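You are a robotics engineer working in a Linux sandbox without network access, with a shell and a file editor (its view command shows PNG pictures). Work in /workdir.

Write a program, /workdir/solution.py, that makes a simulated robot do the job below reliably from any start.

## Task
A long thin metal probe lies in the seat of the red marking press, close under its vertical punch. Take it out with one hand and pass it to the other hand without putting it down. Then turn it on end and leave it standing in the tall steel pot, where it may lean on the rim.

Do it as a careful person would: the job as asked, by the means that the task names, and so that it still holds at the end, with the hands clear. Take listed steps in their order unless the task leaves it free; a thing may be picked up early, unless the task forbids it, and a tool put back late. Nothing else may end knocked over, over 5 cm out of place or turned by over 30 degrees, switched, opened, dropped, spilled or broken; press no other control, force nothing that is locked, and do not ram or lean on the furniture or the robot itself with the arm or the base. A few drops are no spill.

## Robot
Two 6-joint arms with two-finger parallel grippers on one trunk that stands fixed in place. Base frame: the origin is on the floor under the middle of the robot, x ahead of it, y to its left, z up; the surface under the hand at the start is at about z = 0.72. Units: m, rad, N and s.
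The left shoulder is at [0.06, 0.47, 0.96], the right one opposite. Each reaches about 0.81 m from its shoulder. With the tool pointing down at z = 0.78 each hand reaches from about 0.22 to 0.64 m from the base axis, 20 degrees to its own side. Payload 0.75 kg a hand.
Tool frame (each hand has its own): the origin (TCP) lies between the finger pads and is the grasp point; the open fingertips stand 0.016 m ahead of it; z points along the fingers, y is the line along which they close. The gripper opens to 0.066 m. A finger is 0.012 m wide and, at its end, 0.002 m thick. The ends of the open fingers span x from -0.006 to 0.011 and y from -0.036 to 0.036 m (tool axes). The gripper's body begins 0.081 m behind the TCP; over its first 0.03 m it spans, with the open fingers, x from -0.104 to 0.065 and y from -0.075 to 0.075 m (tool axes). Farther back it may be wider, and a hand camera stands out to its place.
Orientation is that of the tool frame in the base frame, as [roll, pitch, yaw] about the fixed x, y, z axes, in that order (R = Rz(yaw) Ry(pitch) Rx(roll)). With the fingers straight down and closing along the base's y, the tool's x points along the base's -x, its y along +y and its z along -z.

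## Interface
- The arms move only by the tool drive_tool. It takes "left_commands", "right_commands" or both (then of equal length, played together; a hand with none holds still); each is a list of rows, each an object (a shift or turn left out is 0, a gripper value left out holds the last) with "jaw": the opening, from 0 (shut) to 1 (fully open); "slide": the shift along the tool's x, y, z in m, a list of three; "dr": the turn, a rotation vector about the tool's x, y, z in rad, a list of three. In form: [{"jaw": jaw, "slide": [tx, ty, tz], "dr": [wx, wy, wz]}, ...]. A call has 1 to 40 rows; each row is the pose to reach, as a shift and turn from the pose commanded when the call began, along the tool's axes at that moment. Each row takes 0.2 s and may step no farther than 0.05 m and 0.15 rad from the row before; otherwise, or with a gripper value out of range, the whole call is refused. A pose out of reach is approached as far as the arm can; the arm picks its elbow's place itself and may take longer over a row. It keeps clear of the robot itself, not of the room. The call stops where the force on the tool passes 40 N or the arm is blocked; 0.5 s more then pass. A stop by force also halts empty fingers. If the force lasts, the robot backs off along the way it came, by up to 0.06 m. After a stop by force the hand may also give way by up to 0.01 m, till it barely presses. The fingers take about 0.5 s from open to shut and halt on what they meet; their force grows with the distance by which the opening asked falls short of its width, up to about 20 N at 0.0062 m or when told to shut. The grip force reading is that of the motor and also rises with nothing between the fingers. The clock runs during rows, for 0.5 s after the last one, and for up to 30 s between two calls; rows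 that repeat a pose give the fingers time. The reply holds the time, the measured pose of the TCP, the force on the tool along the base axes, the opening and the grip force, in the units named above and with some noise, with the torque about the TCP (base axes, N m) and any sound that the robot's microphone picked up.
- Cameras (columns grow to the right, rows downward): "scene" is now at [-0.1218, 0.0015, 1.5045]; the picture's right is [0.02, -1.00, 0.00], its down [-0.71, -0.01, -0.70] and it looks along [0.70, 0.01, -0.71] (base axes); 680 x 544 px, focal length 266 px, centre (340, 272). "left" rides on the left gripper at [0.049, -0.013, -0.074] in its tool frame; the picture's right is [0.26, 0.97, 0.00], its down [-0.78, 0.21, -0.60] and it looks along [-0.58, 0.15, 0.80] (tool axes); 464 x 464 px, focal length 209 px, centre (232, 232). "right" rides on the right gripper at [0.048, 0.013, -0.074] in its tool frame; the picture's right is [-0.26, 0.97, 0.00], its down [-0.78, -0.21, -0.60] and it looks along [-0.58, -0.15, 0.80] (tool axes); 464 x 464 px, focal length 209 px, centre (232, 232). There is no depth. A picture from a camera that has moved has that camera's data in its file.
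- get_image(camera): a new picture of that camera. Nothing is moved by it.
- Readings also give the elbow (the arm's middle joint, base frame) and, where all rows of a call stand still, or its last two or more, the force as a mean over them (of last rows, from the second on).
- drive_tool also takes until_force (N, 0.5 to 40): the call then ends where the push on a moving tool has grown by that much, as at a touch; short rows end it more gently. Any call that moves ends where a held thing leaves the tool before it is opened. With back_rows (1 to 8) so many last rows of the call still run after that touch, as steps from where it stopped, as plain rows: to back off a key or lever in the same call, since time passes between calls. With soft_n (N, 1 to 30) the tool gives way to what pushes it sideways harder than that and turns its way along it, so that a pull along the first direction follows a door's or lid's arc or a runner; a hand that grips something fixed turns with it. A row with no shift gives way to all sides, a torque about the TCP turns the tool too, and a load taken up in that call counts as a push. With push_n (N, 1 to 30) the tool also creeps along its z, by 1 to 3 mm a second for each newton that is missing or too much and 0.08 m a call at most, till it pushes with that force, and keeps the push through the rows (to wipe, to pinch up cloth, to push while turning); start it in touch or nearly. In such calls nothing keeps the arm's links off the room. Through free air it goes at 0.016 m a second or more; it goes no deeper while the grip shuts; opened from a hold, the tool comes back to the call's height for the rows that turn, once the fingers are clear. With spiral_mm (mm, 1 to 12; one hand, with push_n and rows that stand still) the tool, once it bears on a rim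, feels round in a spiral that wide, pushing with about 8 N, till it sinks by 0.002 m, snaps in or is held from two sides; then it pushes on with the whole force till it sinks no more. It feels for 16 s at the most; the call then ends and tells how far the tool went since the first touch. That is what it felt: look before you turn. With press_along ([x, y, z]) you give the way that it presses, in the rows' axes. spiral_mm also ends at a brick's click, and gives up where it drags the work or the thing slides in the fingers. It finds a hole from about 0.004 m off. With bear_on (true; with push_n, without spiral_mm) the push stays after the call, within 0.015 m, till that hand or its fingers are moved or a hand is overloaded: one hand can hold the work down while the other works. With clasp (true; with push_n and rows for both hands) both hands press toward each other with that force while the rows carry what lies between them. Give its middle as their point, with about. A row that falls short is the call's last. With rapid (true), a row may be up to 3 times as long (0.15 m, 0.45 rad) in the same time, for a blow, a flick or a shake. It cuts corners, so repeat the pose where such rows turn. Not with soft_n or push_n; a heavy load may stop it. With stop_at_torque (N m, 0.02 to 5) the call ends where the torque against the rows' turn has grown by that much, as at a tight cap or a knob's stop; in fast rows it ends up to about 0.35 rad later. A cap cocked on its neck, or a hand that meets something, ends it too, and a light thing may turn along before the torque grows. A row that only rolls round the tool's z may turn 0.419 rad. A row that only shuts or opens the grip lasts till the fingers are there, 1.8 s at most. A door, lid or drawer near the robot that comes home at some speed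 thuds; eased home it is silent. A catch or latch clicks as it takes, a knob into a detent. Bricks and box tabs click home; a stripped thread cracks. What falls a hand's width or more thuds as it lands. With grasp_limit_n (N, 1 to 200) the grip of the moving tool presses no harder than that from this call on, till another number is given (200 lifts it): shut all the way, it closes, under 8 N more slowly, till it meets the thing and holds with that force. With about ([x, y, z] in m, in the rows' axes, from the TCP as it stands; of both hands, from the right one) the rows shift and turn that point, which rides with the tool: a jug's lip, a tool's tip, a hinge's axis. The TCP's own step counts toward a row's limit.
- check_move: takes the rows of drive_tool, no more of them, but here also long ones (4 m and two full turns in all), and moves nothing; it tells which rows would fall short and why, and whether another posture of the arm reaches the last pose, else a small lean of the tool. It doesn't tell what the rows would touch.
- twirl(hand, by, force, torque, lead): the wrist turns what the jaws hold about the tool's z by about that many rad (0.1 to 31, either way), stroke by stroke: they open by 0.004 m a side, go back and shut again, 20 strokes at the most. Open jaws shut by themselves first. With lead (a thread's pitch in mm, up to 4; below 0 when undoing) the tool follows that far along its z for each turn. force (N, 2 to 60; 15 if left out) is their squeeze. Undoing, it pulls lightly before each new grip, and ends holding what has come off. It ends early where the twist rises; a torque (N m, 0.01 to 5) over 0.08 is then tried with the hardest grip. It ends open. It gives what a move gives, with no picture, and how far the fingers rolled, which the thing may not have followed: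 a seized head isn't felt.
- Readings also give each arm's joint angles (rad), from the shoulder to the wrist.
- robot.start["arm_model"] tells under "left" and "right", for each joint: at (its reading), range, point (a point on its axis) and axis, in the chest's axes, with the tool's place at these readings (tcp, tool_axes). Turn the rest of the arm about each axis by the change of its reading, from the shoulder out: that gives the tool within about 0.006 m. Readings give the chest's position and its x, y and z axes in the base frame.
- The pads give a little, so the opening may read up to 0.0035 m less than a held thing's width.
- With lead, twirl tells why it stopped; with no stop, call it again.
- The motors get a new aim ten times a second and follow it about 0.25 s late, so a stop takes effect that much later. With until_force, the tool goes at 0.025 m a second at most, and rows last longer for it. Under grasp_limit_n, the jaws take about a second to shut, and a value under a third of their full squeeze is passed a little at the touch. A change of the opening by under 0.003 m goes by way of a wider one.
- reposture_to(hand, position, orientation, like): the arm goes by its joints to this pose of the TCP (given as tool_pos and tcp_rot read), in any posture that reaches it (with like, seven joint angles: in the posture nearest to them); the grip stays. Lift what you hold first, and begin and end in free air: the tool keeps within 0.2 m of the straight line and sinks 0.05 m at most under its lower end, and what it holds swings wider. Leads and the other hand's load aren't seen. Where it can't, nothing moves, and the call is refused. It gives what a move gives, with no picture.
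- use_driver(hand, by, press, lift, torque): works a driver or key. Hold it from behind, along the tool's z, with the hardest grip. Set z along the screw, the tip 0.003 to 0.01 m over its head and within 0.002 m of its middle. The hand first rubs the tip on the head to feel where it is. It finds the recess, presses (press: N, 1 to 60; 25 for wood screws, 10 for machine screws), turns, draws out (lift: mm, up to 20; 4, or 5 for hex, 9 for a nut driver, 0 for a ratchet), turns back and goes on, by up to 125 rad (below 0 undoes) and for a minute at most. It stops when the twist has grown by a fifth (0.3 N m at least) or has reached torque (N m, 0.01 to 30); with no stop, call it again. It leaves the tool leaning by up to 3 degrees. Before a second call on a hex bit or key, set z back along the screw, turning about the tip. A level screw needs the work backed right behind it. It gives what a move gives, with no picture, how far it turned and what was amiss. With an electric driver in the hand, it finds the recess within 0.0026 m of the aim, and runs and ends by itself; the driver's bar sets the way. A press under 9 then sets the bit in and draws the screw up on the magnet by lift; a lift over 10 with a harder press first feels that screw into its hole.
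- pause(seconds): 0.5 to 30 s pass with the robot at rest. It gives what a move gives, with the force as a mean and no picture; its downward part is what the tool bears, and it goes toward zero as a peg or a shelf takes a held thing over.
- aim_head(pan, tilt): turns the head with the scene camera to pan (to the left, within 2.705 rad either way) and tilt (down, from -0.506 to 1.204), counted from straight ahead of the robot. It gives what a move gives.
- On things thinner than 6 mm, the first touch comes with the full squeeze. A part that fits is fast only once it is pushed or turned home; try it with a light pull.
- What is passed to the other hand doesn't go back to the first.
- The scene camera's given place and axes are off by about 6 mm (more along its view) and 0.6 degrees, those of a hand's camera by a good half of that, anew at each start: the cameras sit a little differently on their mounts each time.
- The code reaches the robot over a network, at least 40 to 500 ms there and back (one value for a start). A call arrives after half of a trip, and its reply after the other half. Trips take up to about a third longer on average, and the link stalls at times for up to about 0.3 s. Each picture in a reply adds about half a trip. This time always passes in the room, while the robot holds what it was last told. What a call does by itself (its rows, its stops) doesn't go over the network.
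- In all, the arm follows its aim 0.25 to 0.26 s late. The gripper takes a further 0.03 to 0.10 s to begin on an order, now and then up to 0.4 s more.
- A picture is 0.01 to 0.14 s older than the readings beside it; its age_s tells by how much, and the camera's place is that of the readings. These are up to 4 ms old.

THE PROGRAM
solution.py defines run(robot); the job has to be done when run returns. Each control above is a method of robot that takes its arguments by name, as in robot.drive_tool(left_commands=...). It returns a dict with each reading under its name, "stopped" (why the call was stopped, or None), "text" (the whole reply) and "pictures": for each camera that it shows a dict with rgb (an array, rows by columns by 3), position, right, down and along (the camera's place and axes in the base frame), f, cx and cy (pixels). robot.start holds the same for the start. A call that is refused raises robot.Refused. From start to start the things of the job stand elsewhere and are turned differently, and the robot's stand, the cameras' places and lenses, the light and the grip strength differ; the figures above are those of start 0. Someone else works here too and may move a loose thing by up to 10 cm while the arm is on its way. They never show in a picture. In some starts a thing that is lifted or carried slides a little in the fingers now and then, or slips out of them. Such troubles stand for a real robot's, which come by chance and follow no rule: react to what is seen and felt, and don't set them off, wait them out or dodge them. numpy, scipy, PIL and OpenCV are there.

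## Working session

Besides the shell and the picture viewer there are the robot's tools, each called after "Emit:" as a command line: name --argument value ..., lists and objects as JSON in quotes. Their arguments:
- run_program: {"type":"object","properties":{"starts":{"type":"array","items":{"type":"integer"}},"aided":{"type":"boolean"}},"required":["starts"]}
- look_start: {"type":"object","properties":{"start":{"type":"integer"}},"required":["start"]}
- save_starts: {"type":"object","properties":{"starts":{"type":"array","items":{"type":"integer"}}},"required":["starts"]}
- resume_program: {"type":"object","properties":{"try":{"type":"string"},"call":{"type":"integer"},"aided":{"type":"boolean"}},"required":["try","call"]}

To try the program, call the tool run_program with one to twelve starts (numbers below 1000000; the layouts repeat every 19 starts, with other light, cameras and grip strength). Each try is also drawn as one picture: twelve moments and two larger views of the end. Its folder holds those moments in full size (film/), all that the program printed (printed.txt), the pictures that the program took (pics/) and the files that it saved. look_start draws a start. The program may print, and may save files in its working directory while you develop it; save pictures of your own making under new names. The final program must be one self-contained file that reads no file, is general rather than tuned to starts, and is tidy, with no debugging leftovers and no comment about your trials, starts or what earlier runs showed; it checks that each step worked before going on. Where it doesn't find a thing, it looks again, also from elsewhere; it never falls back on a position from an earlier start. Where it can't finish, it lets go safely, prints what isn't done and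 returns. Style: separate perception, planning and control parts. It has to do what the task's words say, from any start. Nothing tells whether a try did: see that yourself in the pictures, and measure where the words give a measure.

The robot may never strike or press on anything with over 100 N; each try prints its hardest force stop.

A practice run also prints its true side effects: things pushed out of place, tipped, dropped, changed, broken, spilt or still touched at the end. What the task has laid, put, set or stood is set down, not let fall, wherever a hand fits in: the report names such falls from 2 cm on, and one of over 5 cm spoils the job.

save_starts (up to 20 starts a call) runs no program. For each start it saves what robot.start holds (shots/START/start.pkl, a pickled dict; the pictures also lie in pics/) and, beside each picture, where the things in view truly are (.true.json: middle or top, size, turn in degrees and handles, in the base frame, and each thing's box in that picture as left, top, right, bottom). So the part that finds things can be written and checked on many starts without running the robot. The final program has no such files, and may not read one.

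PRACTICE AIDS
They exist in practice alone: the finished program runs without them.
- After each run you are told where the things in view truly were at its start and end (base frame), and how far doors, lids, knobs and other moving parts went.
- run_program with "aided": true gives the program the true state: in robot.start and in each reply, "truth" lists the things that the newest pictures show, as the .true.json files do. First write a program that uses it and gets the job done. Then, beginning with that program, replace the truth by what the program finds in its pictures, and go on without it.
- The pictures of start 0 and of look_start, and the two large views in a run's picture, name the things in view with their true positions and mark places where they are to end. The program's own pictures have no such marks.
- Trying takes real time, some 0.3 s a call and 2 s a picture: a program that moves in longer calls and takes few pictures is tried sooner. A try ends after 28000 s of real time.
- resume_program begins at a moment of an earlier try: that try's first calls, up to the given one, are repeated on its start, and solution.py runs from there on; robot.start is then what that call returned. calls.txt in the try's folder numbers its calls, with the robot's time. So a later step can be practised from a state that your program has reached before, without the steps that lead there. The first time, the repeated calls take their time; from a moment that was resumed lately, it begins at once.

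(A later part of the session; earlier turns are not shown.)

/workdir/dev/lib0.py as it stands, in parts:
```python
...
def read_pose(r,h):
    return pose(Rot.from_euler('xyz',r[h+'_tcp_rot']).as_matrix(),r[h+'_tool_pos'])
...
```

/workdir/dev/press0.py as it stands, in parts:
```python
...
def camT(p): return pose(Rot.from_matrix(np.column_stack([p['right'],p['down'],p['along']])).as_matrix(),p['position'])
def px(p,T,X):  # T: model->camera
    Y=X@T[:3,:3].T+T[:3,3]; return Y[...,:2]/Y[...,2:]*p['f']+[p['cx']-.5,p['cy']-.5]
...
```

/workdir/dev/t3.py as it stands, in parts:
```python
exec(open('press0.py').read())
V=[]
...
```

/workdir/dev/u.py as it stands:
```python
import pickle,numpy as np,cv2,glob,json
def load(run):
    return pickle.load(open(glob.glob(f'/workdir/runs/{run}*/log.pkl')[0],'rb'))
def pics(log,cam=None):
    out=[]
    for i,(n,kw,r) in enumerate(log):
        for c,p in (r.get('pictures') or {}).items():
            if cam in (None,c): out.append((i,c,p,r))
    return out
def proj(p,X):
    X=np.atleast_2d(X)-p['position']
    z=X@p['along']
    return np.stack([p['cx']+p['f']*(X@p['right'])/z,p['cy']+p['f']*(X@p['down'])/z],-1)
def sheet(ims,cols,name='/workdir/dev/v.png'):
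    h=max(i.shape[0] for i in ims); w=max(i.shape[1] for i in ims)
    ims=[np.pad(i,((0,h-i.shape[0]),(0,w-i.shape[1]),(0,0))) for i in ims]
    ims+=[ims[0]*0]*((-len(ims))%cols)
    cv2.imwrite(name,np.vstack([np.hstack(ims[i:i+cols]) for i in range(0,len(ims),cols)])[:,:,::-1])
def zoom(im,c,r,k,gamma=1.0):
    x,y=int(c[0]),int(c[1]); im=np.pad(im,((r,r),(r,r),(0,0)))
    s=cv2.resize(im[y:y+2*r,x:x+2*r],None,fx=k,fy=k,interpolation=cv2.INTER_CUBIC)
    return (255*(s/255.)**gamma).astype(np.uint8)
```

Emit:
run_program --starts '[1,2,3,4,9,15]' --aided true

```text
start 1: the program ran to its end; ended at 52 s after 28 calls; force stops 0; side effects: none; picture: runs/004_start1/film.png
truly, at the start (base frame, m): metal probe middle [0.63, -0.385, 0.762], turned -90.0 degrees; steel pot middle [0.37, 0.3, 0.775], turned -80.0 degrees; lid middle [0.665, 0.094, 0.863], turned -90.0 degrees; chip brush middle [0.483, 0.31, 0.727], turned -84.0 degrees; oil bottle middle [0.665, 0.094, 0.794], turned -90.0 degrees; press lever middle [0.634, -0.419, 1.01], turned to -0.0 degrees (shut 0.0, open 85.0); collet middle [0.65, 0.164, 0.738], turned -90.0 degrees; press ram middle [0.63, -0.385, 0.892], slid to -0.0 (shut 0.0, open 0.038); oilstone middle [0.56, 0.35, 0.731], turned -95.0 degrees; left bench drawer middle [0.332, 0.277, 0.603], slid to 0.0 (shut 0.0, open 0.34); collet middle [0.65, 0.271, 0.741], turned -90.0 degrees
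truly, at the end (base frame, m): metal probe middle [0.63, -0.385, 0.762], turned -90.0 degrees; steel pot middle [0.37, 0.3, 0.775], turned -80.0 degrees; chip brush middle [0.483, 0.31, 0.727], turned -84.0 degrees; spanner middle [0.335, 0.475, 0.725], turned -90.0 degrees; oilstone middle [0.56, 0.35, 0.731], turned -95.0 degrees; collet middle [0.65, 0.307, 0.741], turned -90.0 degrees; collet middle [0.65, 0.271, 0.741], turned -90.0 degrees; collet middle [0.65, 0.344, 0.741], turned -90.0 degrees; collet rack middle [0.65, 0.289, 0.731], turned -90.0 degrees; lid middle [0.665, 0.094, 0.863], turned -90.0 degrees; collet middle [0.65, 0.164, 0.738], turned -90.0 degrees; press lever middle [0.634, -0.419, 1.01], turned to -0.0 degrees (shut 0.0, open 85.0); oil bottle middle [0.665, 0.094, 0.794], turned -90.0 degrees; steel cup middle [0.285, 0.675, 0.745], turned -90.0 degrees; press ram middle [0.63, -0.385, 0.892], slid to -0.0 (shut 0.0, open 0.038); parts tray middle [0.725, 0.435, 0.734], turned -90.0 degrees
truly, parts that move: press lever turns from 0 (shut) to 85 (open) degrees: -0 at the start, -0 to -0 on the way, -0 at the end; press ram slides from 0 (shut) to 38 (open) mm: -0 at the start, -0 to -0 on the way, -0 at the end; left bench drawer slides from 0 (shut) to 340 (open) mm: 0 at the start, 0 to 0 on the way, 0 at the end; air supply valve turns from 0 (shut) to 90 (open) degrees: 90 at the start, 90 to 90 on the way, 90 at the end; right bench drawer slides from 0 (shut) to 340 (open) mm: 0 at the start, 0 to 0 on the way, 0 at the end; clamp valve turns from 0 (shut) to 60 (open) degrees: 0 at the start, 0 to 0 on the way, 0 at the end; pressure knob turns from 0 (shut) to 180 (open) degrees: 90 at the start, 90 to 90 on the way, 90 at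 the end; spindle speed dial turns from 0 (shut) to 120 (open) degrees: 60 at the start, 60 to 60 on the way, 60 at the end
left q [-0.14 -0.37  1.99  0.01  1.54 -0.14] dq [-1.04 -0.72  0.73 -0.   -0.02 -1.04] lag [ 13. -16.   3. -14.  -0.  14.]
right q [-0.55 -0.32  1.95  0.02  1.53 -0.55] dq [-1.41 -0.48  0.58 -0.   -0.11 -1.41] lag [ 13. -24.   2. -17.  -4.  17.]
right q [ 0.06  0.03  1.92  0.3   0.96 -0.12] dq [ 0.6   0.37 -0.04  0.29 -0.58  0.43] lag [  7.   7.  -6. -10. -11.  13.]
right q [-0.01  0.06  1.99 -0.16  0.56 -1.32] dq [-0.09  0.04  0.08 -0.47 -0.39 -1.2 ] lag [ -2.   4.   4. -23.  -1.  12.]
phi [50. 10.]
right q [-0.34  0.86  0.86  0.72  1.55  1.1 ] dq [-0.32  0.79 -1.13  0.89  0.99  2.41] lag [ -1.  -7.  -2. -12.  -3.   1.]
right q [-0.32  0.94  0.95  0.74  1.41  1.  ] dq [ 0.02  0.08  0.1   0.02 -0.15 -0.1 ] lag [  2.  -5.  11. -12. -13.  -1.]
right q [-0.28  0.99  0.97  0.75  1.33  0.98] dq [ 0.03  0.05  0.02  0.02 -0.07 -0.02] lag [ -1.  -3.  13.  -8. -11.  -6.]
right q [-0.34  0.89  0.83  0.73  1.59  1.14] dq [-0.06 -0.14 -0.17 -0.03  0.27  0.16] lag [ -1. -44. -14. -21.   2.   5.]
right q [-0.55 -0.32  1.95  0.02  1.53 -0.55] dq [-0.19 -1.18  1.14 -0.71 -0.06 -1.67] lag [ 14. -21.   2. -21.  -1.  17.]
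left q [ 1.09  0.27  1.34 -0.46  1.07 -0.44] dq [ 1.21  0.67 -0.66 -0.46 -0.48 -0.31] lag [ -1.  12.  -4.  -1. -14.   1.]
left q [ 0.82  0.44  1.12  0.35  1.16 -0.26] dq [-0.27  0.17 -0.22  0.81  0.1   0.17] lag [-4. 11. -6.  6. -2. -3.]
left q [ 0.56  0.6   1.1   1.1   1.27 -0.09] dq [-0.26  0.16 -0.01  0.76  0.11  0.17] lag [-2.  9. -0.  9. -3. -4.]
left q [ 0.49 -0.16  1.87  0.01  1.44 -0.01] dq [-0.05 -0.79  0.77 -1.11  0.18  0.09] lag [  7. -13.   1. -12.   8.  11.]
left q [ 0.49 -0.01  2.    0.01  1.13 -0.01] dq [-0.    0.19  0.14  0.   -0.33 -0.  ] lag [  7.  19.   6. -10.  -5.   8.]

start 2: the program ran to its end; ended at 48 s after 27 calls; force stops 0; side effects: none; picture: runs/004_start2/film.png
truly, at the start (base frame, m): metal probe middle [0.68, -0.235, 0.762], turned -90.0 degrees; steel pot middle [0.42, 0.14, 0.775], turned -52.0 degrees; press lever middle [0.684, -0.269, 1.01], turned to -0.0 degrees (shut 0.0, open 85.0); press ram middle [0.68, -0.235, 0.892], slid to -0.0 (shut 0.0, open 0.038); lid middle [0.715, -0.072, 0.863], turned -90.0 degrees; oil bottle middle [0.715, -0.072, 0.794], turned -90.0 degrees
truly, at the end (base frame, m): metal probe middle [0.68, -0.235, 0.762], turned -90.0 degrees; steel pot middle [0.42, 0.14, 0.775], turned -52.0 degrees; collet middle [0.7, 0.141, 0.741], turned -90.0 degrees; collet middle [0.7, 0.105, 0.741], turned -90.0 degrees; collet rack middle [0.7, 0.123, 0.731], turned -90.0 degrees; chip brush middle [0.533, 0.46, 0.727], turned -84.0 degrees; collet middle [0.7, -0.002, 0.738], turned -90.0 degrees; lid middle [0.715, -0.072, 0.863], turned -90.0 degrees; oil bottle middle [0.715, -0.072, 0.794], turned -90.0 degrees; probe feed button middle [0.82, 0.085, 0.804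], slid to -0.0 (shut 0.0, open 0.004); emergency stop middle [0.825, 0.235, 0.824], slid to 0.0 (shut 0.0, open 0.008)
truly, parts that move: press lever turns from 0 (shut) to 85 (open) degrees: -0 at the start, -0 to -0 on the way, -0 at the end; press ram slides from 0 (shut) to 38 (open) mm: -0 at the start, -0 to -0 on the way, -0 at the end; air supply valve turns from 0 (shut) to 90 (open) degrees: 90 at the start, 90 to 90 on the way, 90 at the end; pressure knob turns from 0 (shut) to 180 (open) degrees: 90 at the start, 90 to 90 on the way, 90 at the end; clamp valve turns from 0 (shut) to 60 (open) degrees: 0 at the start, 0 to 0 on the way, 0 at the end; spindle speed dial turns from 0 (shut) to 120 (open) degrees: 60 at the start, 60 to 60 on the way, 60 at the end; probe feed button slides from 0 (shut) to 4 (open) mm: -0 at the start, -0 to -0 on the way, -0 at the end; right bench drawer slides from 0 (shut) to 340 (open) mm: 0 at the start, 0 to 0 on the way, 0 at the end
left q [-0.14 -0.37  1.99  0.01  1.54 -0.14] dq [-1.04 -0.72  0.74 -0.   -0.02 -1.04] lag [ 16. -17.   3. -14.  -1.  15.]
right q [-0.55 -0.32  1.95  0.01  1.53 -0.55] dq [-1.   -0.57  0.54  0.    0.02 -1.  ] lag [ 15. -21.   3. -12.   2.  16.]
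right q [ 0.29  0.29  1.55  0.26  1.05 -0.05] dq [ 0.83  0.64 -0.41  0.27 -0.49  0.48] lag [  3.  11.  -4.   1. -11.  -0.]
right q [ 0.22  0.31  1.63 -0.16  0.67 -1.3 ] dq [-0.07  0.02  0.08 -0.44 -0.37 -1.24] lag [  0.  13.   3. -13.  -0.   3.]
phi [50. 30.]
right q [-0.07  0.66  1.32  0.96  0.97  0.81] dq [-0.3   0.34 -0.32  1.13  0.3   2.1 ] lag [-2.  7. -6. -2. -4.  2.]
right q [-0.05  0.8   1.32  1.05  0.88  0.68] dq [ 0.03  0.14 -0.    0.09 -0.1  -0.13] lag [ 3.  7. -6. -2. -9. -3.]
right q [-0.01  0.89  1.25  1.07  0.84  0.67] dq [ 0.04  0.09 -0.07  0.02 -0.04 -0.  ] lag [ -0.   9. -12.  -5.  -7.  -3.]
right q [-0.07  0.67  1.29  0.93  1.    0.85] dq [-0.06 -0.27  0.05 -0.14  0.16  0.19] lag [ -2. -36.   5.  -8.  -2.   3.]
right q [-0.55 -0.33  1.96  0.02  1.52 -0.55] dq [-0.46 -0.98  0.66 -0.93  0.53 -1.39] lag [ 15. -14.  -5. -21.  11.  14.]
left q [ 1.08  0.36  1.2  -0.5   1.28 -0.25] dq [ 1.21  0.76 -0.8  -0.51 -0.26 -0.13] lag [-0.  8. -8. -4. -3. -4.]
left q [0.83 0.42 1.14 0.22 1.14 0.04] dq [-0.26  0.06 -0.06  0.73 -0.13  0.3 ] lag [ -3.  15. -10.   7.  -7.   0.]
left q [0.56 0.48 1.27 1.06 1.04 0.06] dq [-0.27  0.06  0.14  0.83 -0.09  0.02] lag [-2. 17.  1.  1. -1. -2.]
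left q [0.74 0.3  1.3  0.01 1.56 0.  ] dq [ 0.18 -0.23  0.03 -1.06  0.52 -0.06] lag [  4. -22.   1.  -9.   4.  -1.]
left q [ 0.74  0.42  1.4   0.    1.31 -0.  ] dq [ 0.    0.15  0.1   0.   -0.25  0.  ] lag [ 3. 12. 10. -5. -6.  2.]

start 3: the program ran to its end; ended at 51 s after 28 calls; force stops 0; side effects: none; picture: runs/004_start3/film.png
truly, at the start (base frame, m): metal probe middle [0.668, -0.223, 0.762], turned -135.0 degrees; steel pot middle [0.709, 0.216, 0.775], turned -74.0 degrees
truly, at the end (base frame, m): metal probe middle [0.668, -0.223, 0.762], turned -135.0 degrees; steel pot middle [0.709, 0.216, 0.775], turned -74.0 degrees; lid middle [0.88, 0.004, 0.863], turned -135.0 degrees; oil bottle middle [0.88, 0.004, 0.794], turned -135.0 degrees; collet middle [0.919, 0.064, 0.738], turned -135.0 degrees; right bench drawer middle [0.597, 0.127, 0.603], slid to 0.0 (shut 0.0, open 0.34); collet middle [0.995, 0.139, 0.741], turned -135.0 degrees; collet rack middle [1.008, 0.152, 0.731], turned -135.0 degrees; collet middle [1.021, 0.165, 0.741], turned -135.0 degrees; collet middle [1.047, 0.191, 0.741], turned -135.0 degrees; chip brush middle [1.056, 0.373, 0.727], turned -129.0 degrees; press ram middle [0.668, -0.223, 0.892], slid to -0.0 (shut 0.0, open 0.038)
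truly, parts that move: press lever turns from 0 (shut) to 85 (open) degrees: -0 at the start, -0 to -0 on the way, -0 at the end; press ram slides from 0 (shut) to 38 (open) mm: -0 at the start, -0 to -0 on the way, -0 at the end; air supply valve turns from 0 (shut) to 90 (open) degrees: 90 at the start, 90 to 90 on the way, 90 at the end; pressure knob turns from 0 (shut) to 180 (open) degrees: 90 at the start, 90 to 90 on the way, 90 at the end; clamp valve turns from 0 (shut) to 60 (open) degrees: 0 at the start, 0 to 0 on the way, 0 at the end; right bench drawer slides from 0 (shut) to 340 (open) mm: 0 at the start, 0 to 0 on the way, 0 at the end
left q [-0.14 -0.37  1.99  0.02  1.54 -0.14] dq [-1.03 -0.67  0.65  0.    0.01 -1.03] lag [ 16. -19.   1. -17.   1.  16.]
right q [-0.53 -0.33  1.95 -0.    1.52 -0.53] dq [ 0.22 -0.39  0.26 -0.    0.09  0.22] lag [  1. -12.   6.   5.   5.   0.]
right q [ 0.3   0.24  1.64  0.25  1.02 -0.05] dq [ 0.83  0.58 -0.32  0.27 -0.51  0.47] lag [ -4.   2. -11.  26.  -3. -12.]
right q [ 0.23  0.27  1.7  -0.2   0.66 -1.28] dq [-0.07  0.03  0.08 -0.45 -0.37 -1.23] lag [ -6.   0.   8.  23. -13. -15.]
phi [45.  0.]
right q [0.1  0.34 1.83 0.99 0.55 1.69] dq [-0.12  0.07  0.12  1.2  -0.09  2.97] lag [ -4.   4.   4.  28.   5. -15.]
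right q [0.12 0.51 1.83 1.3  0.46 1.35] dq [ 0.02  0.18 -0.    0.3  -0.09 -0.33] lag [ 4.  8. -2. 20.  3. -9.]
right q [0.15 0.63 1.76 1.39 0.43 1.28] dq [ 0.03  0.11 -0.08  0.08 -0.03 -0.07] lag [  5.   5. -14.  10.   5.  -1.]
right q [0.1  0.33 1.81 0.93 0.57 1.76] dq [-0.05 -0.33  0.06 -0.46  0.15  0.48] lag [ -4. -28.  -2.  11.  13.   0.]
right q [-0.53 -0.33  1.95 -0.    1.52 -0.52] dq [-0.63 -0.64  0.15 -0.95  0.94 -2.3 ] lag [ -6. -10.   3.   3.   5.  -9.]
left q [ 1.08  0.36  1.21 -0.49  1.27 -0.28] dq [ 1.21  0.75 -0.79 -0.5  -0.27 -0.16] lag [-0. 12. -5. -4. -5. -2.]
left q [0.83 0.44 1.12 0.23 1.17 0.01] dq [-0.26  0.08 -0.09  0.73 -0.1   0.3 ] lag [-3.  8.  2.  4. -7.  4.]
left q [0.56 0.51 1.24 1.04 1.09 0.06] dq [-0.27  0.07  0.13  0.81 -0.08  0.05] lag [ 0.  9.  9. -0. -9.  3.]
left q [0.37 0.81 0.49 0.02 1.32 0.  ] dq [-0.18  0.29 -0.74 -1.04  0.23 -0.07] lag [  3.  -5.  13. -17.  -9.  -1.]
left q [0.37 0.94 0.57 0.02 1.11 0.  ] dq [-0.    0.14  0.08  0.   -0.22 -0.  ] lag [  1.   6.  10. -16. -10.  -1.]

start 4: the program ran to its end; ended at 51 s after 28 calls; force stops 0; side effects: none; picture: runs/004_start4/film.png
truly, at the start (base frame, m): metal probe middle [0.58, -0.435, 0.762], turned -90.0 degrees; steel pot middle [0.34, 0.171, 0.775], turned 31.0 degrees; lid middle [0.615, 0.04, 0.863], turned -90.0 degrees; press lever middle [0.584, -0.469, 1.01], turned to -0.0 degrees (shut 0.0, open 85.0); oil bottle middle [0.615, 0.04, 0.794], turned -90.0 degrees; chip brush middle [0.433, 0.26, 0.727], turned -84.0 degrees; press ram middle [0.58, -0.435, 0.892], slid to -0.0 (shut 0.0, open 0.038); collet middle [0.6, 0.11, 0.738], turned -90.0 degrees; collet middle [0.6, 0.217, 0.741], turned -90.0 degrees; oilstone middle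 [0.51, 0.3, 0.731], turned -95.0 degrees; emergency stop middle [0.725, 0.035, 0.824], slid to 0.0 (shut 0.0, open 0.008); collet middle [0.6, 0.253, 0.741], turned -90.0 degrees; collet rack middle [0.6, 0.235, 0.731], turned -90.0 degrees; spindle stop button middle [0.72, 0.095, 0.804], slid to -0.0 (shut 0.0, open 0.004); spindle start button middle [0.72, 0.145, 0.804], slid to -0.0 (shut 0.0, open 0.004); spindle speed dial middle [0.722, -0.04, 0.807], turned to 60.0 degrees (shut 0.0, open 120.0)
truly, at the end (base frame, m): metal probe middle [0.58, -0.435, 0.762], turned -90.0 degrees; steel pot middle [0.34, 0.171, 0.775], turned 31.0 degrees; chip brush middle [0.433, 0.26, 0.727], turned -84.0 degrees; oilstone middle [0.51, 0.3, 0.731], turned -95.0 degrees; spanner middle [0.285, 0.425, 0.725], turned -90.0 degrees; lid middle [0.615, 0.04, 0.863], turned -90.0 degrees; press lever middle [0.584, -0.469, 1.01], turned to -0.0 degrees (shut 0.0, open 85.0); collet middle [0.6, 0.217, 0.741], turned -90.0 degrees; collet middle [0.6, 0.253, 0.741], turned -90.0 degrees; collet middle [0.6, 0.11, 0.738], turned -90.0 degrees; collet rack middle [0.6, 0.235, 0.731], turned -90.0 degrees; collet middle [0.6, 0.29, 0.741], turned -90.0 degrees; oil bottle middle [0.615, 0.04, 0.794], turned -90.0 degrees; press ram middle [0.58, -0.435, 0.892], slid to -0.0 (shut 0.0, open 0.038); spindle start button middle [0.72, 0.145, 0.804], slid to -0.0 (shut 0.0, open 0.004); spindle stop button middle [0.72, 0.095, 0.804], slid to -0.0 (shut 0.0, open 0.004)
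truly, parts that move: press lever turns from 0 (shut) to 85 (open) degrees: -0 at the start, -0 to -0 on the way, -0 at the end; press ram slides from 0 (shut) to 38 (open) mm: -0 at the start, -0 to -0 on the way, -0 at the end; emergency stop slides from 0 (shut) to 8 (open) mm: 0 at the start, 0 to 0 on the way, 0 at the end; spindle stop button slides from 0 (shut) to 4 (open) mm: -0 at the start, -0 to -0 on the way, -0 at the end; spindle start button slides from 0 (shut) to 4 (open) mm: -0 at the start, -0 to -0 on the way, -0 at the end; spindle speed dial turns from 0 (shut) to 120 (open) degrees: 60 at the start, 60 to 60 on the way, 60 at the end; air supply valve turns from 0 (shut) to 90 (open) degrees: 90 at the start, 90 to 90 on the way, 90 at the end; clamp valve turns from 0 (shut) to 60 (open) degrees: 0 at the start, 0 to 0 on the way, 0 at the end
left q [-0.14 -0.37  1.99  0.02  1.54 -0.14] dq [-1.08 -0.96  1.18  0.   -0.23 -1.08] lag [ 17. -12.  -1. -19.  -3.  18.]
right q [-0.54 -0.32  1.96  0.01  1.53 -0.54] dq [-1.18 -0.21  0.44 -0.   -0.23 -1.18] lag [  8. -17.  -1. -12.  -3.   5.]
right q [-0.03 -0.15  2.11  0.31  0.94 -0.14] dq [ 0.51  0.2   0.15  0.3  -0.6   0.41] lag [ 10.  11.   2. -10.  -8.  12.]
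right q [-0.12 -0.1   2.19 -0.14  0.52 -1.35] dq [-0.1   0.04  0.08 -0.46 -0.41 -1.22] lag [  0.   9.   1. -23.   1.  11.]
phi [45.  0.]
right q [-0.46  0.98  0.68  0.72  1.83  1.18] dq [-0.34  1.07 -1.5   0.88  1.3   2.52] lag [-2. -5.  2. -4. -2. -2.]
right q [-0.44  1.02  0.83  0.71  1.66  1.06] dq [ 0.02  0.05  0.16 -0.02 -0.17 -0.12] lag [  1.  -3.   9. -13.  -8.  -2.]
right q [-0.4   1.03  0.93  0.72  1.57  1.02] dq [ 0.03  0.01  0.09  0.01 -0.1  -0.04] lag [ 2.  1.  0. -8. -8.  0.]
right q [-0.46  1.01  0.65  0.74  1.86  1.21] dq [-0.06 -0.07 -0.29  0.02  0.31  0.2 ] lag [ -2. -43. -19. -11.   7.   7.]
right q [-0.55 -0.32  1.96  0.02  1.53 -0.54] dq [-0.07 -1.3   1.32 -0.73 -0.34 -1.75] lag [ 12. -21.  -1. -16.  -3.   9.]
left q [ 1.08  0.23  1.41 -0.4   0.98 -0.54] dq [ 1.21  0.63 -0.6  -0.41 -0.56 -0.42] lag [  4.  19. -16.  -2.  -3.  -2.]
left q [ 0.82  0.44  1.11  0.4   1.18 -0.39] dq [-0.27  0.22 -0.3   0.81  0.21  0.16] lag [ -1.  18. -17.   4.   9.   7.]
left q [ 0.56  0.65  1.    1.11  1.38 -0.12] dq [-0.26  0.2  -0.09  0.71  0.19  0.27] lag [-1. 11. -2.  5. -2. -1.]
left q [ 0.81  0.02  1.67  0.01  1.46 -0.  ] dq [ 0.26 -0.66  0.66 -1.12  0.09  0.11] lag [  5. -10.  -2.  -7.  13.   2.]
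left q [0.82 0.16 1.78 0.   1.18 0.  ] dq [-0.    0.18  0.12 -0.   -0.29 -0.  ] lag [ 1. 20. -2. -5.  4. -1.]

start 9: the program ran to its end; ended at 50 s after 28 calls; force stops 0; side effects: none; picture: runs/004_start9/film.png
truly, at the start (base frame, m): metal probe middle [0.68, -0.335, 0.762], turned -90.0 degrees; steel pot middle [0.377, 0.173, 0.775], turned -146.0 degrees; lid middle [0.636, -0.025, 0.863], turned -90.0 degrees
truly, at the end (base frame, m): metal probe middle [0.68, -0.335, 0.762], turned -90.0 degrees; steel pot middle [0.377, 0.173, 0.775], turned -146.0 degrees; chip brush middle [0.533, 0.36, 0.727], turned -84.0 degrees; collet middle [0.621, 0.188, 0.741], turned -90.0 degrees; collet middle [0.621, 0.152, 0.741], turned -90.0 degrees; collet rack middle [0.621, 0.17, 0.731], turned -90.0 degrees; lid middle [0.636, -0.025, 0.863], turned -90.0 degrees; collet middle [0.621, 0.045, 0.738], turned -90.0 degrees; oil bottle middle [0.636, -0.025, 0.794], turned -90.0 degrees; oilstone middle [0.61, 0.4, 0.731], turned -95.0 degrees; spanner middle [0.385, 0.525, 0.725], turned -90.0 degrees
truly, parts that move: press lever turns from 0 (shut) to 85 (open) degrees: -0 at the start, -0 to -0 on the way, -0 at the end; press ram slides from 0 (shut) to 38 (open) mm: -0 at the start, -0 to -0 on the way, -0 at the end; air supply valve turns from 0 (shut) to 90 (open) degrees: 90 at the start, 90 to 90 on the way, 90 at the end; right bench drawer slides from 0 (shut) to 340 (open) mm: 0 at the start, 0 to 0 on the way, 0 at the end; pressure knob turns from 0 (shut) to 180 (open) degrees: 90 at the start, 90 to 90 on the way, 90 at the end; clamp valve turns from 0 (shut) to 60 (open) degrees: 0 at the start, 0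 to 0 on the way, 0 at the end; spindle speed dial turns from 0 (shut) to 120 (open) degrees: 60 at the start, 60 to 60 on the way, 60 at the end; emergency stop slides from 0 (shut) to 8 (open) mm: 0 at the start, 0 to 0 on the way, 0 at the end
left q [-0.14 -0.36  1.99  0.01  1.54 -0.13] dq [-1.18 -0.66  0.89 -0.   -0.24 -1.17] lag [ 12. -22.   5. -14.  -5.  10.]
right q [-0.53 -0.32  1.94 -0.01  1.54 -0.53] dq [ 0.37 -0.38  0.38 -0.   -0.04  0.37] lag [ -3. -16.  11.   7.  -8.  -1.]
right q [ 0.15  0.21  1.68  0.25  1.01 -0.06] dq [ 0.68  0.55 -0.28  0.28 -0.53  0.46] lag [ -6.   3.  -5.  29.  -9. -12.]
right q [ 0.08  0.23  1.75 -0.2   0.63 -1.28] dq [-0.07  0.03  0.08 -0.46 -0.38 -1.22] lag [ -5.   3.   3.  23.  -8. -19.]
phi [55. 25.]
right q [-0.22  0.71  1.14  0.75  1.15  0.93] dq [-0.29  0.48 -0.61  0.95  0.52  2.22] lag [-3.  1. -1. 22.  2. -3.]
right q [-0.2   0.83  1.17  0.81  1.02  0.83] dq [ 0.02  0.12  0.04  0.06 -0.13 -0.11] lag [ 0.  8.  3. 20. -1. -9.]
right q [-0.17  0.91  1.14  0.83  0.98  0.82] dq [ 0.03  0.08 -0.04  0.02 -0.05 -0.01] lag [  2.   4.  -9.  23.  -1. -10.]
right q [-0.22  0.73  1.11  0.74  1.18  0.97] dq [-0.06 -0.23 -0.02 -0.1   0.21  0.16] lag [ -5. -39.  -3.  14.   4.  -2.]
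right q [-0.53 -0.32  1.95 -0.01  1.52 -0.53] dq [-0.31 -1.03  0.85 -0.76  0.34 -1.5 ] lag [ -5. -18.   4.   7.  10.  -4.]
left q [ 1.09  0.3   1.31 -0.5   1.14 -0.32] dq [ 1.21  0.7  -0.7  -0.5  -0.4  -0.2 ] lag [ -0.  14. -13.  -3.  -4.  -4.]
left q [ 0.82  0.41  1.16  0.3   1.11 -0.13] dq [-0.27  0.11 -0.14  0.8  -0.03  0.19] lag [  1.  12. -12.   1.  -3.   2.]
left q [ 0.55  0.54  1.21  1.12  1.14 -0.06] dq [-0.27  0.12  0.06  0.82  0.03  0.07] lag [ 2.  5.  5. -3. -3.  5.]
left q [ 0.74  0.11  1.56  0.01  1.48 -0.01] dq [ 0.2  -0.46  0.35 -1.12  0.36  0.06] lag [  9. -19.   2. -10.   7.   8.]
left q [ 0.74  0.24  1.67  0.01  1.22 -0.01] dq [-0.    0.17  0.11  0.   -0.28 -0.  ] lag [  8.  13.   5. -10.  -2.   9.]

start 15: the program ran to its end; ended at 48 s after 27 calls; force stops 0; side effects: none; picture: runs/004_start15/film.png
truly, at the start (base frame, m): metal probe middle [0.63, -0.185, 0.762], turned -90.0 degrees; steel pot middle [0.334, 0.164, 0.775], turned 137.0 degrees; press lever middle [0.634, -0.219, 1.01], turned to -0.0 degrees (shut 0.0, open 85.0); press ram middle [0.63, -0.185, 0.892], slid to -0.0 (shut 0.0, open 0.038); lid middle [0.665, -0.034, 0.863], turned -90.0 degrees; oil bottle middle [0.665, -0.034, 0.794], turned -90.0 degrees; collet middle [0.65, 0.143, 0.741], turned -90.0 degrees; collet middle [0.65, 0.18, 0.741], turned -90.0 degrees
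truly, at the end (base frame, m): metal probe middle [0.63, -0.185, 0.762], turned -90.0 degrees; steel pot middle [0.334, 0.164, 0.775], turned 137.0 degrees; collet middle [0.65, 0.18, 0.741], turned -90.0 degrees; collet middle [0.65, 0.143, 0.741], turned -90.0 degrees; collet middle [0.65, 0.216, 0.741], turned -90.0 degrees; collet rack middle [0.65, 0.161, 0.731], turned -90.0 degrees; collet middle [0.65, 0.036, 0.738], turned -90.0 degrees; lid middle [0.665, -0.034, 0.863], turned -90.0 degrees; chip brush middle [0.483, 0.51, 0.727], turned -84.0 degrees; oil bottle middle [0.665, -0.034, 0.794], turned -90.0 degrees
truly, parts that move: press lever turns from 0 (shut) to 85 (open) degrees: -0 at the start, -0 to -0 on the way, -0 at the end; press ram slides from 0 (shut) to 38 (open) mm: -0 at the start, -0 to -0 on the way, -0 at the end; left bench drawer slides from 0 (shut) to 340 (open) mm: 0 at the start, 0 to 0 on the way, 0 at the end; air supply valve turns from 0 (shut) to 90 (open) degrees: 90 at the start, 90 to 90 on the way, 90 at the end; pressure knob turns from 0 (shut) to 180 (open) degrees: 90 at the start, 90 to 90 on the way, 90 at the end; clamp valve turns from 0 (shut) to 60 (open) degrees: 0 at the start, 0 to 0 on the way, 0 at the end; probe feed button slides from 0 (shut) to 4 (open) mm: -0 at the start, -0 to -0 on the way, -0 at the end; spindle speed dial turns from 0 (shut) to 120 (open) degrees: 60 at the start, 60 to 60 on the way, 60 at the end
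left q [-0.13 -0.37  1.99  0.01  1.54 -0.14] dq [-1.01 -0.59  0.64 -0.   -0.05 -1.01] lag [ 10. -18.   1. -14.  -1.  11.]
right q [-0.54 -0.32  1.96  0.01  1.52 -0.54] dq [-1.13 -0.55  0.52  0.    0.03 -1.14] lag [  7. -18.  -4. -14.   9.   3.]
right q [ 0.39  0.2   1.67  0.27  1.01 -0.07] dq [ 0.92  0.55 -0.28  0.27 -0.53  0.47] lag [ 1. 12. -4. -1. -8. -0.]
right q [ 0.31  0.23  1.74 -0.17  0.63 -1.3 ] dq [-0.07  0.03  0.08 -0.46 -0.38 -1.23] lag [ -1.  11.   6. -12.  -2.   5.]
phi [45. 10.]
right q [-0.01  0.74  1.13  0.85  1.25  1.21] dq [-0.33  0.5  -0.62  1.03  0.62  2.5 ] lag [-1.  4. -4. -6. -0.  2.]
right q [0.01 0.86 1.16 0.9  1.14 1.1 ] dq [ 0.03  0.12  0.04  0.05 -0.12 -0.11] lag [ 3.  6.  9. -4. -9. -2.]
right q [0.05 0.93 1.13 0.92 1.09 1.09] dq [ 0.04  0.07 -0.03  0.02 -0.05 -0.01] lag [  1.   4.   2.  -3. -10.  -8.]
right q [-0.01  0.75  1.12  0.85  1.28  1.24] dq [-0.07 -0.21 -0.03 -0.09  0.21  0.16] lag [ -3. -33. -17. -13.   5.  10.]
right q [-0.55 -0.32  1.95  0.02  1.52 -0.55] dq [-0.52 -1.06  0.85 -0.83  0.25 -1.78] lag [ 14. -20.   1. -21.   7.  11.]
left q [ 1.08  0.4   1.14 -0.48  1.36 -0.29] dq [ 1.2   0.79 -0.85 -0.47 -0.19 -0.17] lag [ 3.  8. -4.  0. -8. -1.]
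left q [0.83 0.47 1.07 0.21 1.24 0.07] dq [-0.25  0.07 -0.08  0.69 -0.11  0.37] lag [ -2.  13. -10.   6.  -4.   2.]
left q [0.56 0.52 1.21 0.98 1.12 0.16] dq [-0.26  0.05  0.15  0.76 -0.13  0.09] lag [ 1.  8.  8.  5. -8.  3.]
left q [0.84 0.03 1.65 0.   1.47 0.  ] dq [ 0.28 -0.52  0.44 -0.98  0.37 -0.16] lag [  5. -20.   6.  -3.   2.  -3.]
left q [0.84 0.17 1.77 0.   1.19 0.  ] dq [ 0.    0.17  0.12  0.   -0.29  0.  ] lag [ 3. 13.  6. -2. -8. -3.]
```

```bash
cd /workdir/dev; python3 -c "
from u import *
ims=[]
for s in (1,3,9,15):
    P=pics(load(f'004_start{s}/'))[4:]
    ims+=[cv2.resize(p['rgb'],None,fx=.7,fy=.7,interpolation=cv2.INTER_AREA) for k,(i,c,p,r) in enumerate(P) if k in (0,2,4,5,7,8)]
sheet(ims,6)
" 2>&1 | tail -1 || true; sed -i 's#runs/{run}\*/log.pkl#runs/{run.rstrip("/")}{"" if run.endswith("/") else "*"}/log.pkl#' u.py; python3 -c "
from u import *
ims=[]
for s in (1,3,9,15):
    P=pics(load(f'004_start{s}/'))[4:]
    ims+=[cv2.resize(p['rgb'],None,fx=.7,fy=.7,interpolation=cv2.INTER_AREA) for k,(i,c,p,r) in enumerate(P) if k in (0,2,4,5,7,8)]
sheet(ims,6)
"
```

```text
IndexError: list index out of range
```

View /workdir/dev/v.png

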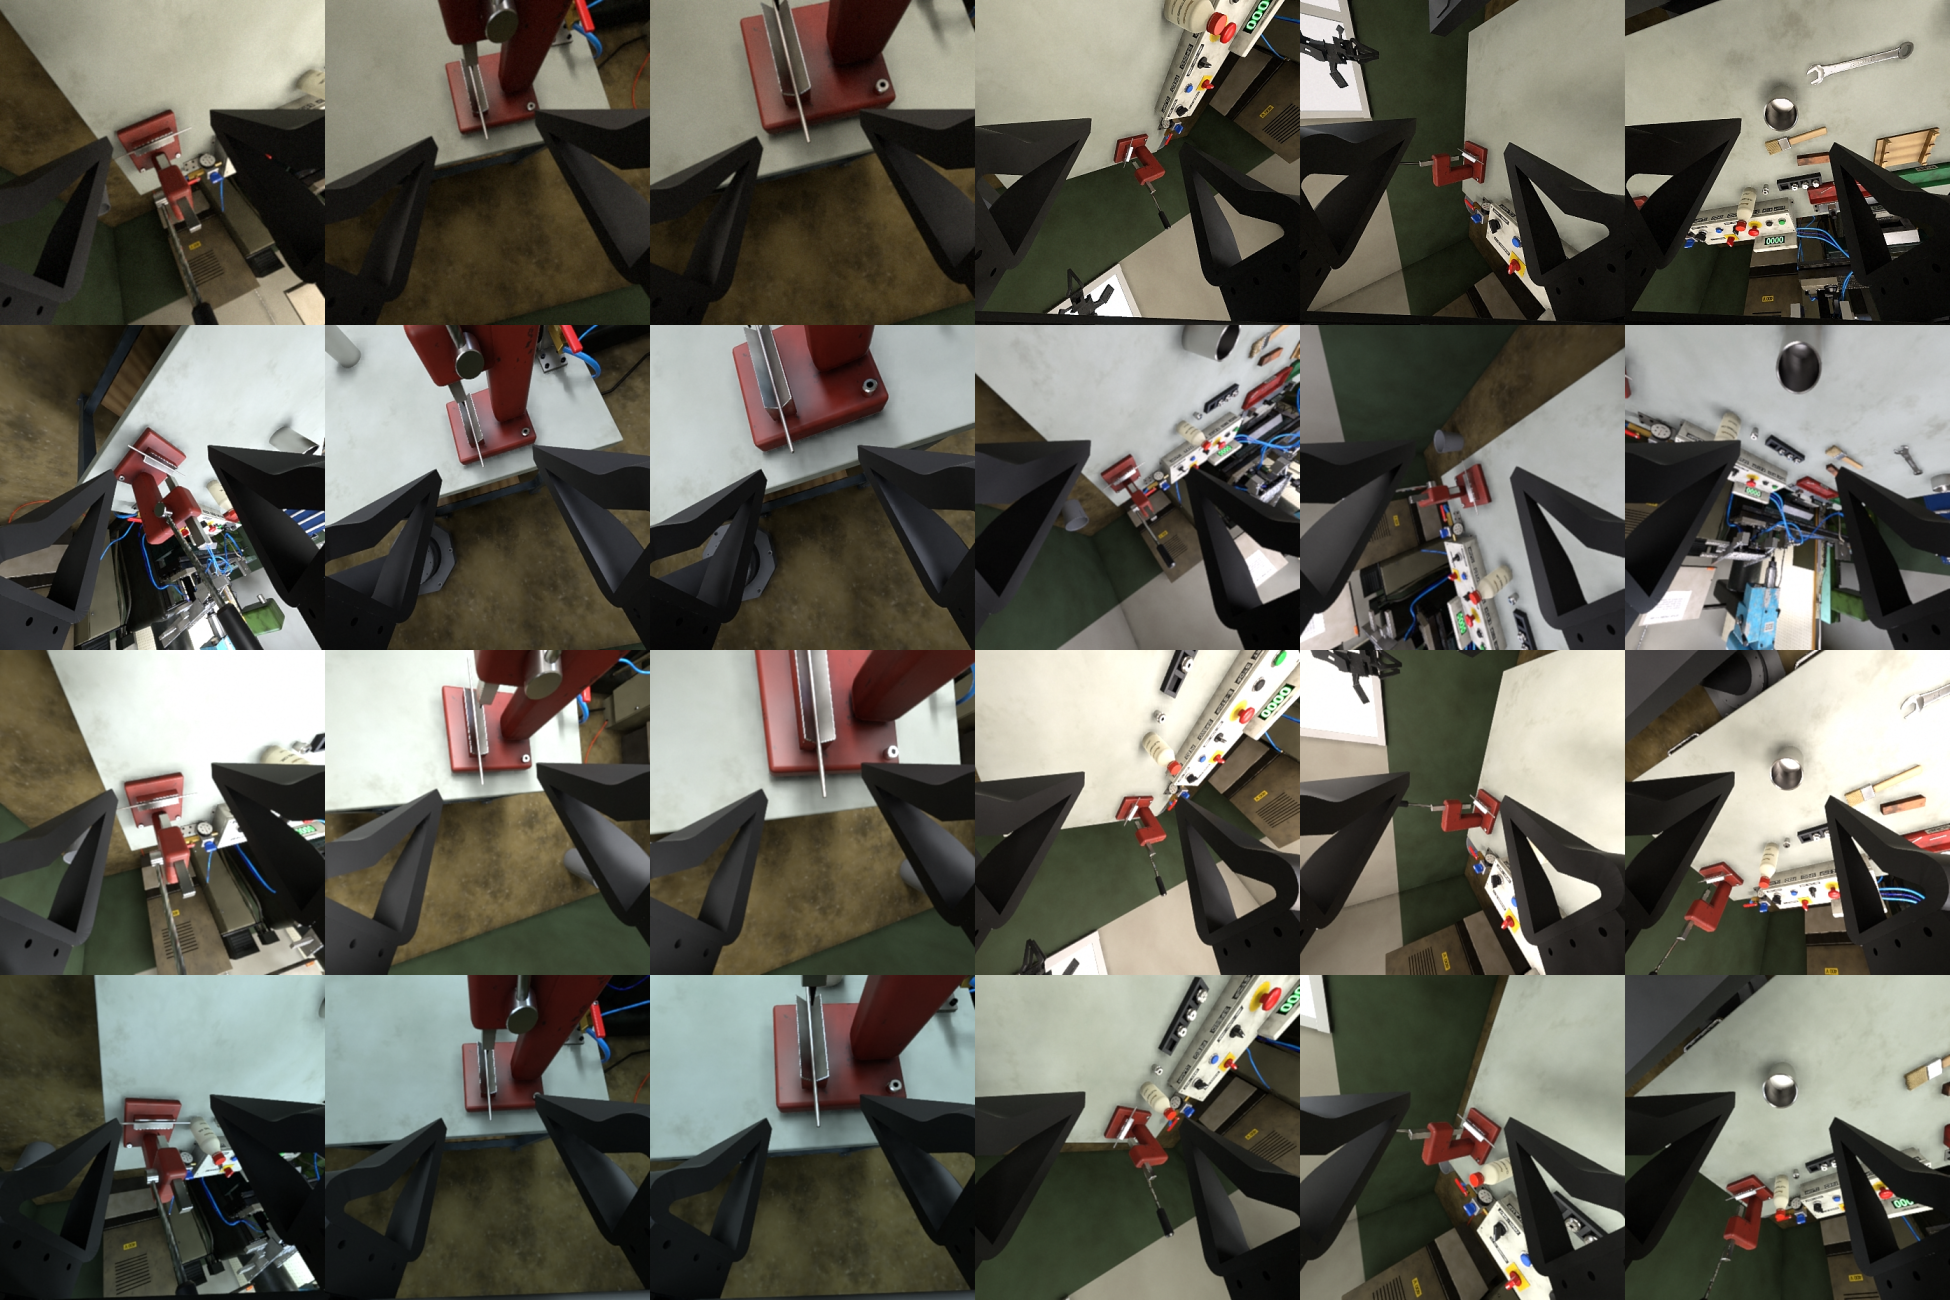

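```bash
cd /workdir/dev; cat > t6.py <<'EOF'
exec(open('press0.py').read())
L=load('003'); P=pics(L,'right'); ims=[]
for k,w in((11,.033),(13,.013)):
  i,c,p,r=P[k]; X=np.linalg.inv(read_pose(L[i-1][2],'right'))@camT(p); X[:3,3]+=[-.0003,-.003,.0011]; T=np.linalg.inv(X)
  for y in(-w,w):
    zz,xx=np.meshgrid(np.arange(-0.08,0.03,0.00025),np.arange(0.04,-0.04,-0.00025))
    U=px(p,T,np.stack([xx,0*xx+y,zz],-1)).astype(np.float32)
    im=(255*(cv2.remap(p['rgb'],U[...,0],U[...,1],cv2.INTER_CUBIC)/255.)**.5).astype(np.uint8)
    for j in range(0,440,40): im[::4,j]=(0,255,0); cv2.putText(im,str(-80+j//4),(j,12),0,.4,(255,255,0))
    for j in range(0,320,40): im[j,::4]=(0,255,0); cv2.putText(im,str(40-j//4),(0,j),0,.4,(255,255,0))
    ims.append(im)
sheet(ims,2)
EOF
python3 t6.py
```

```text
(no output)
```

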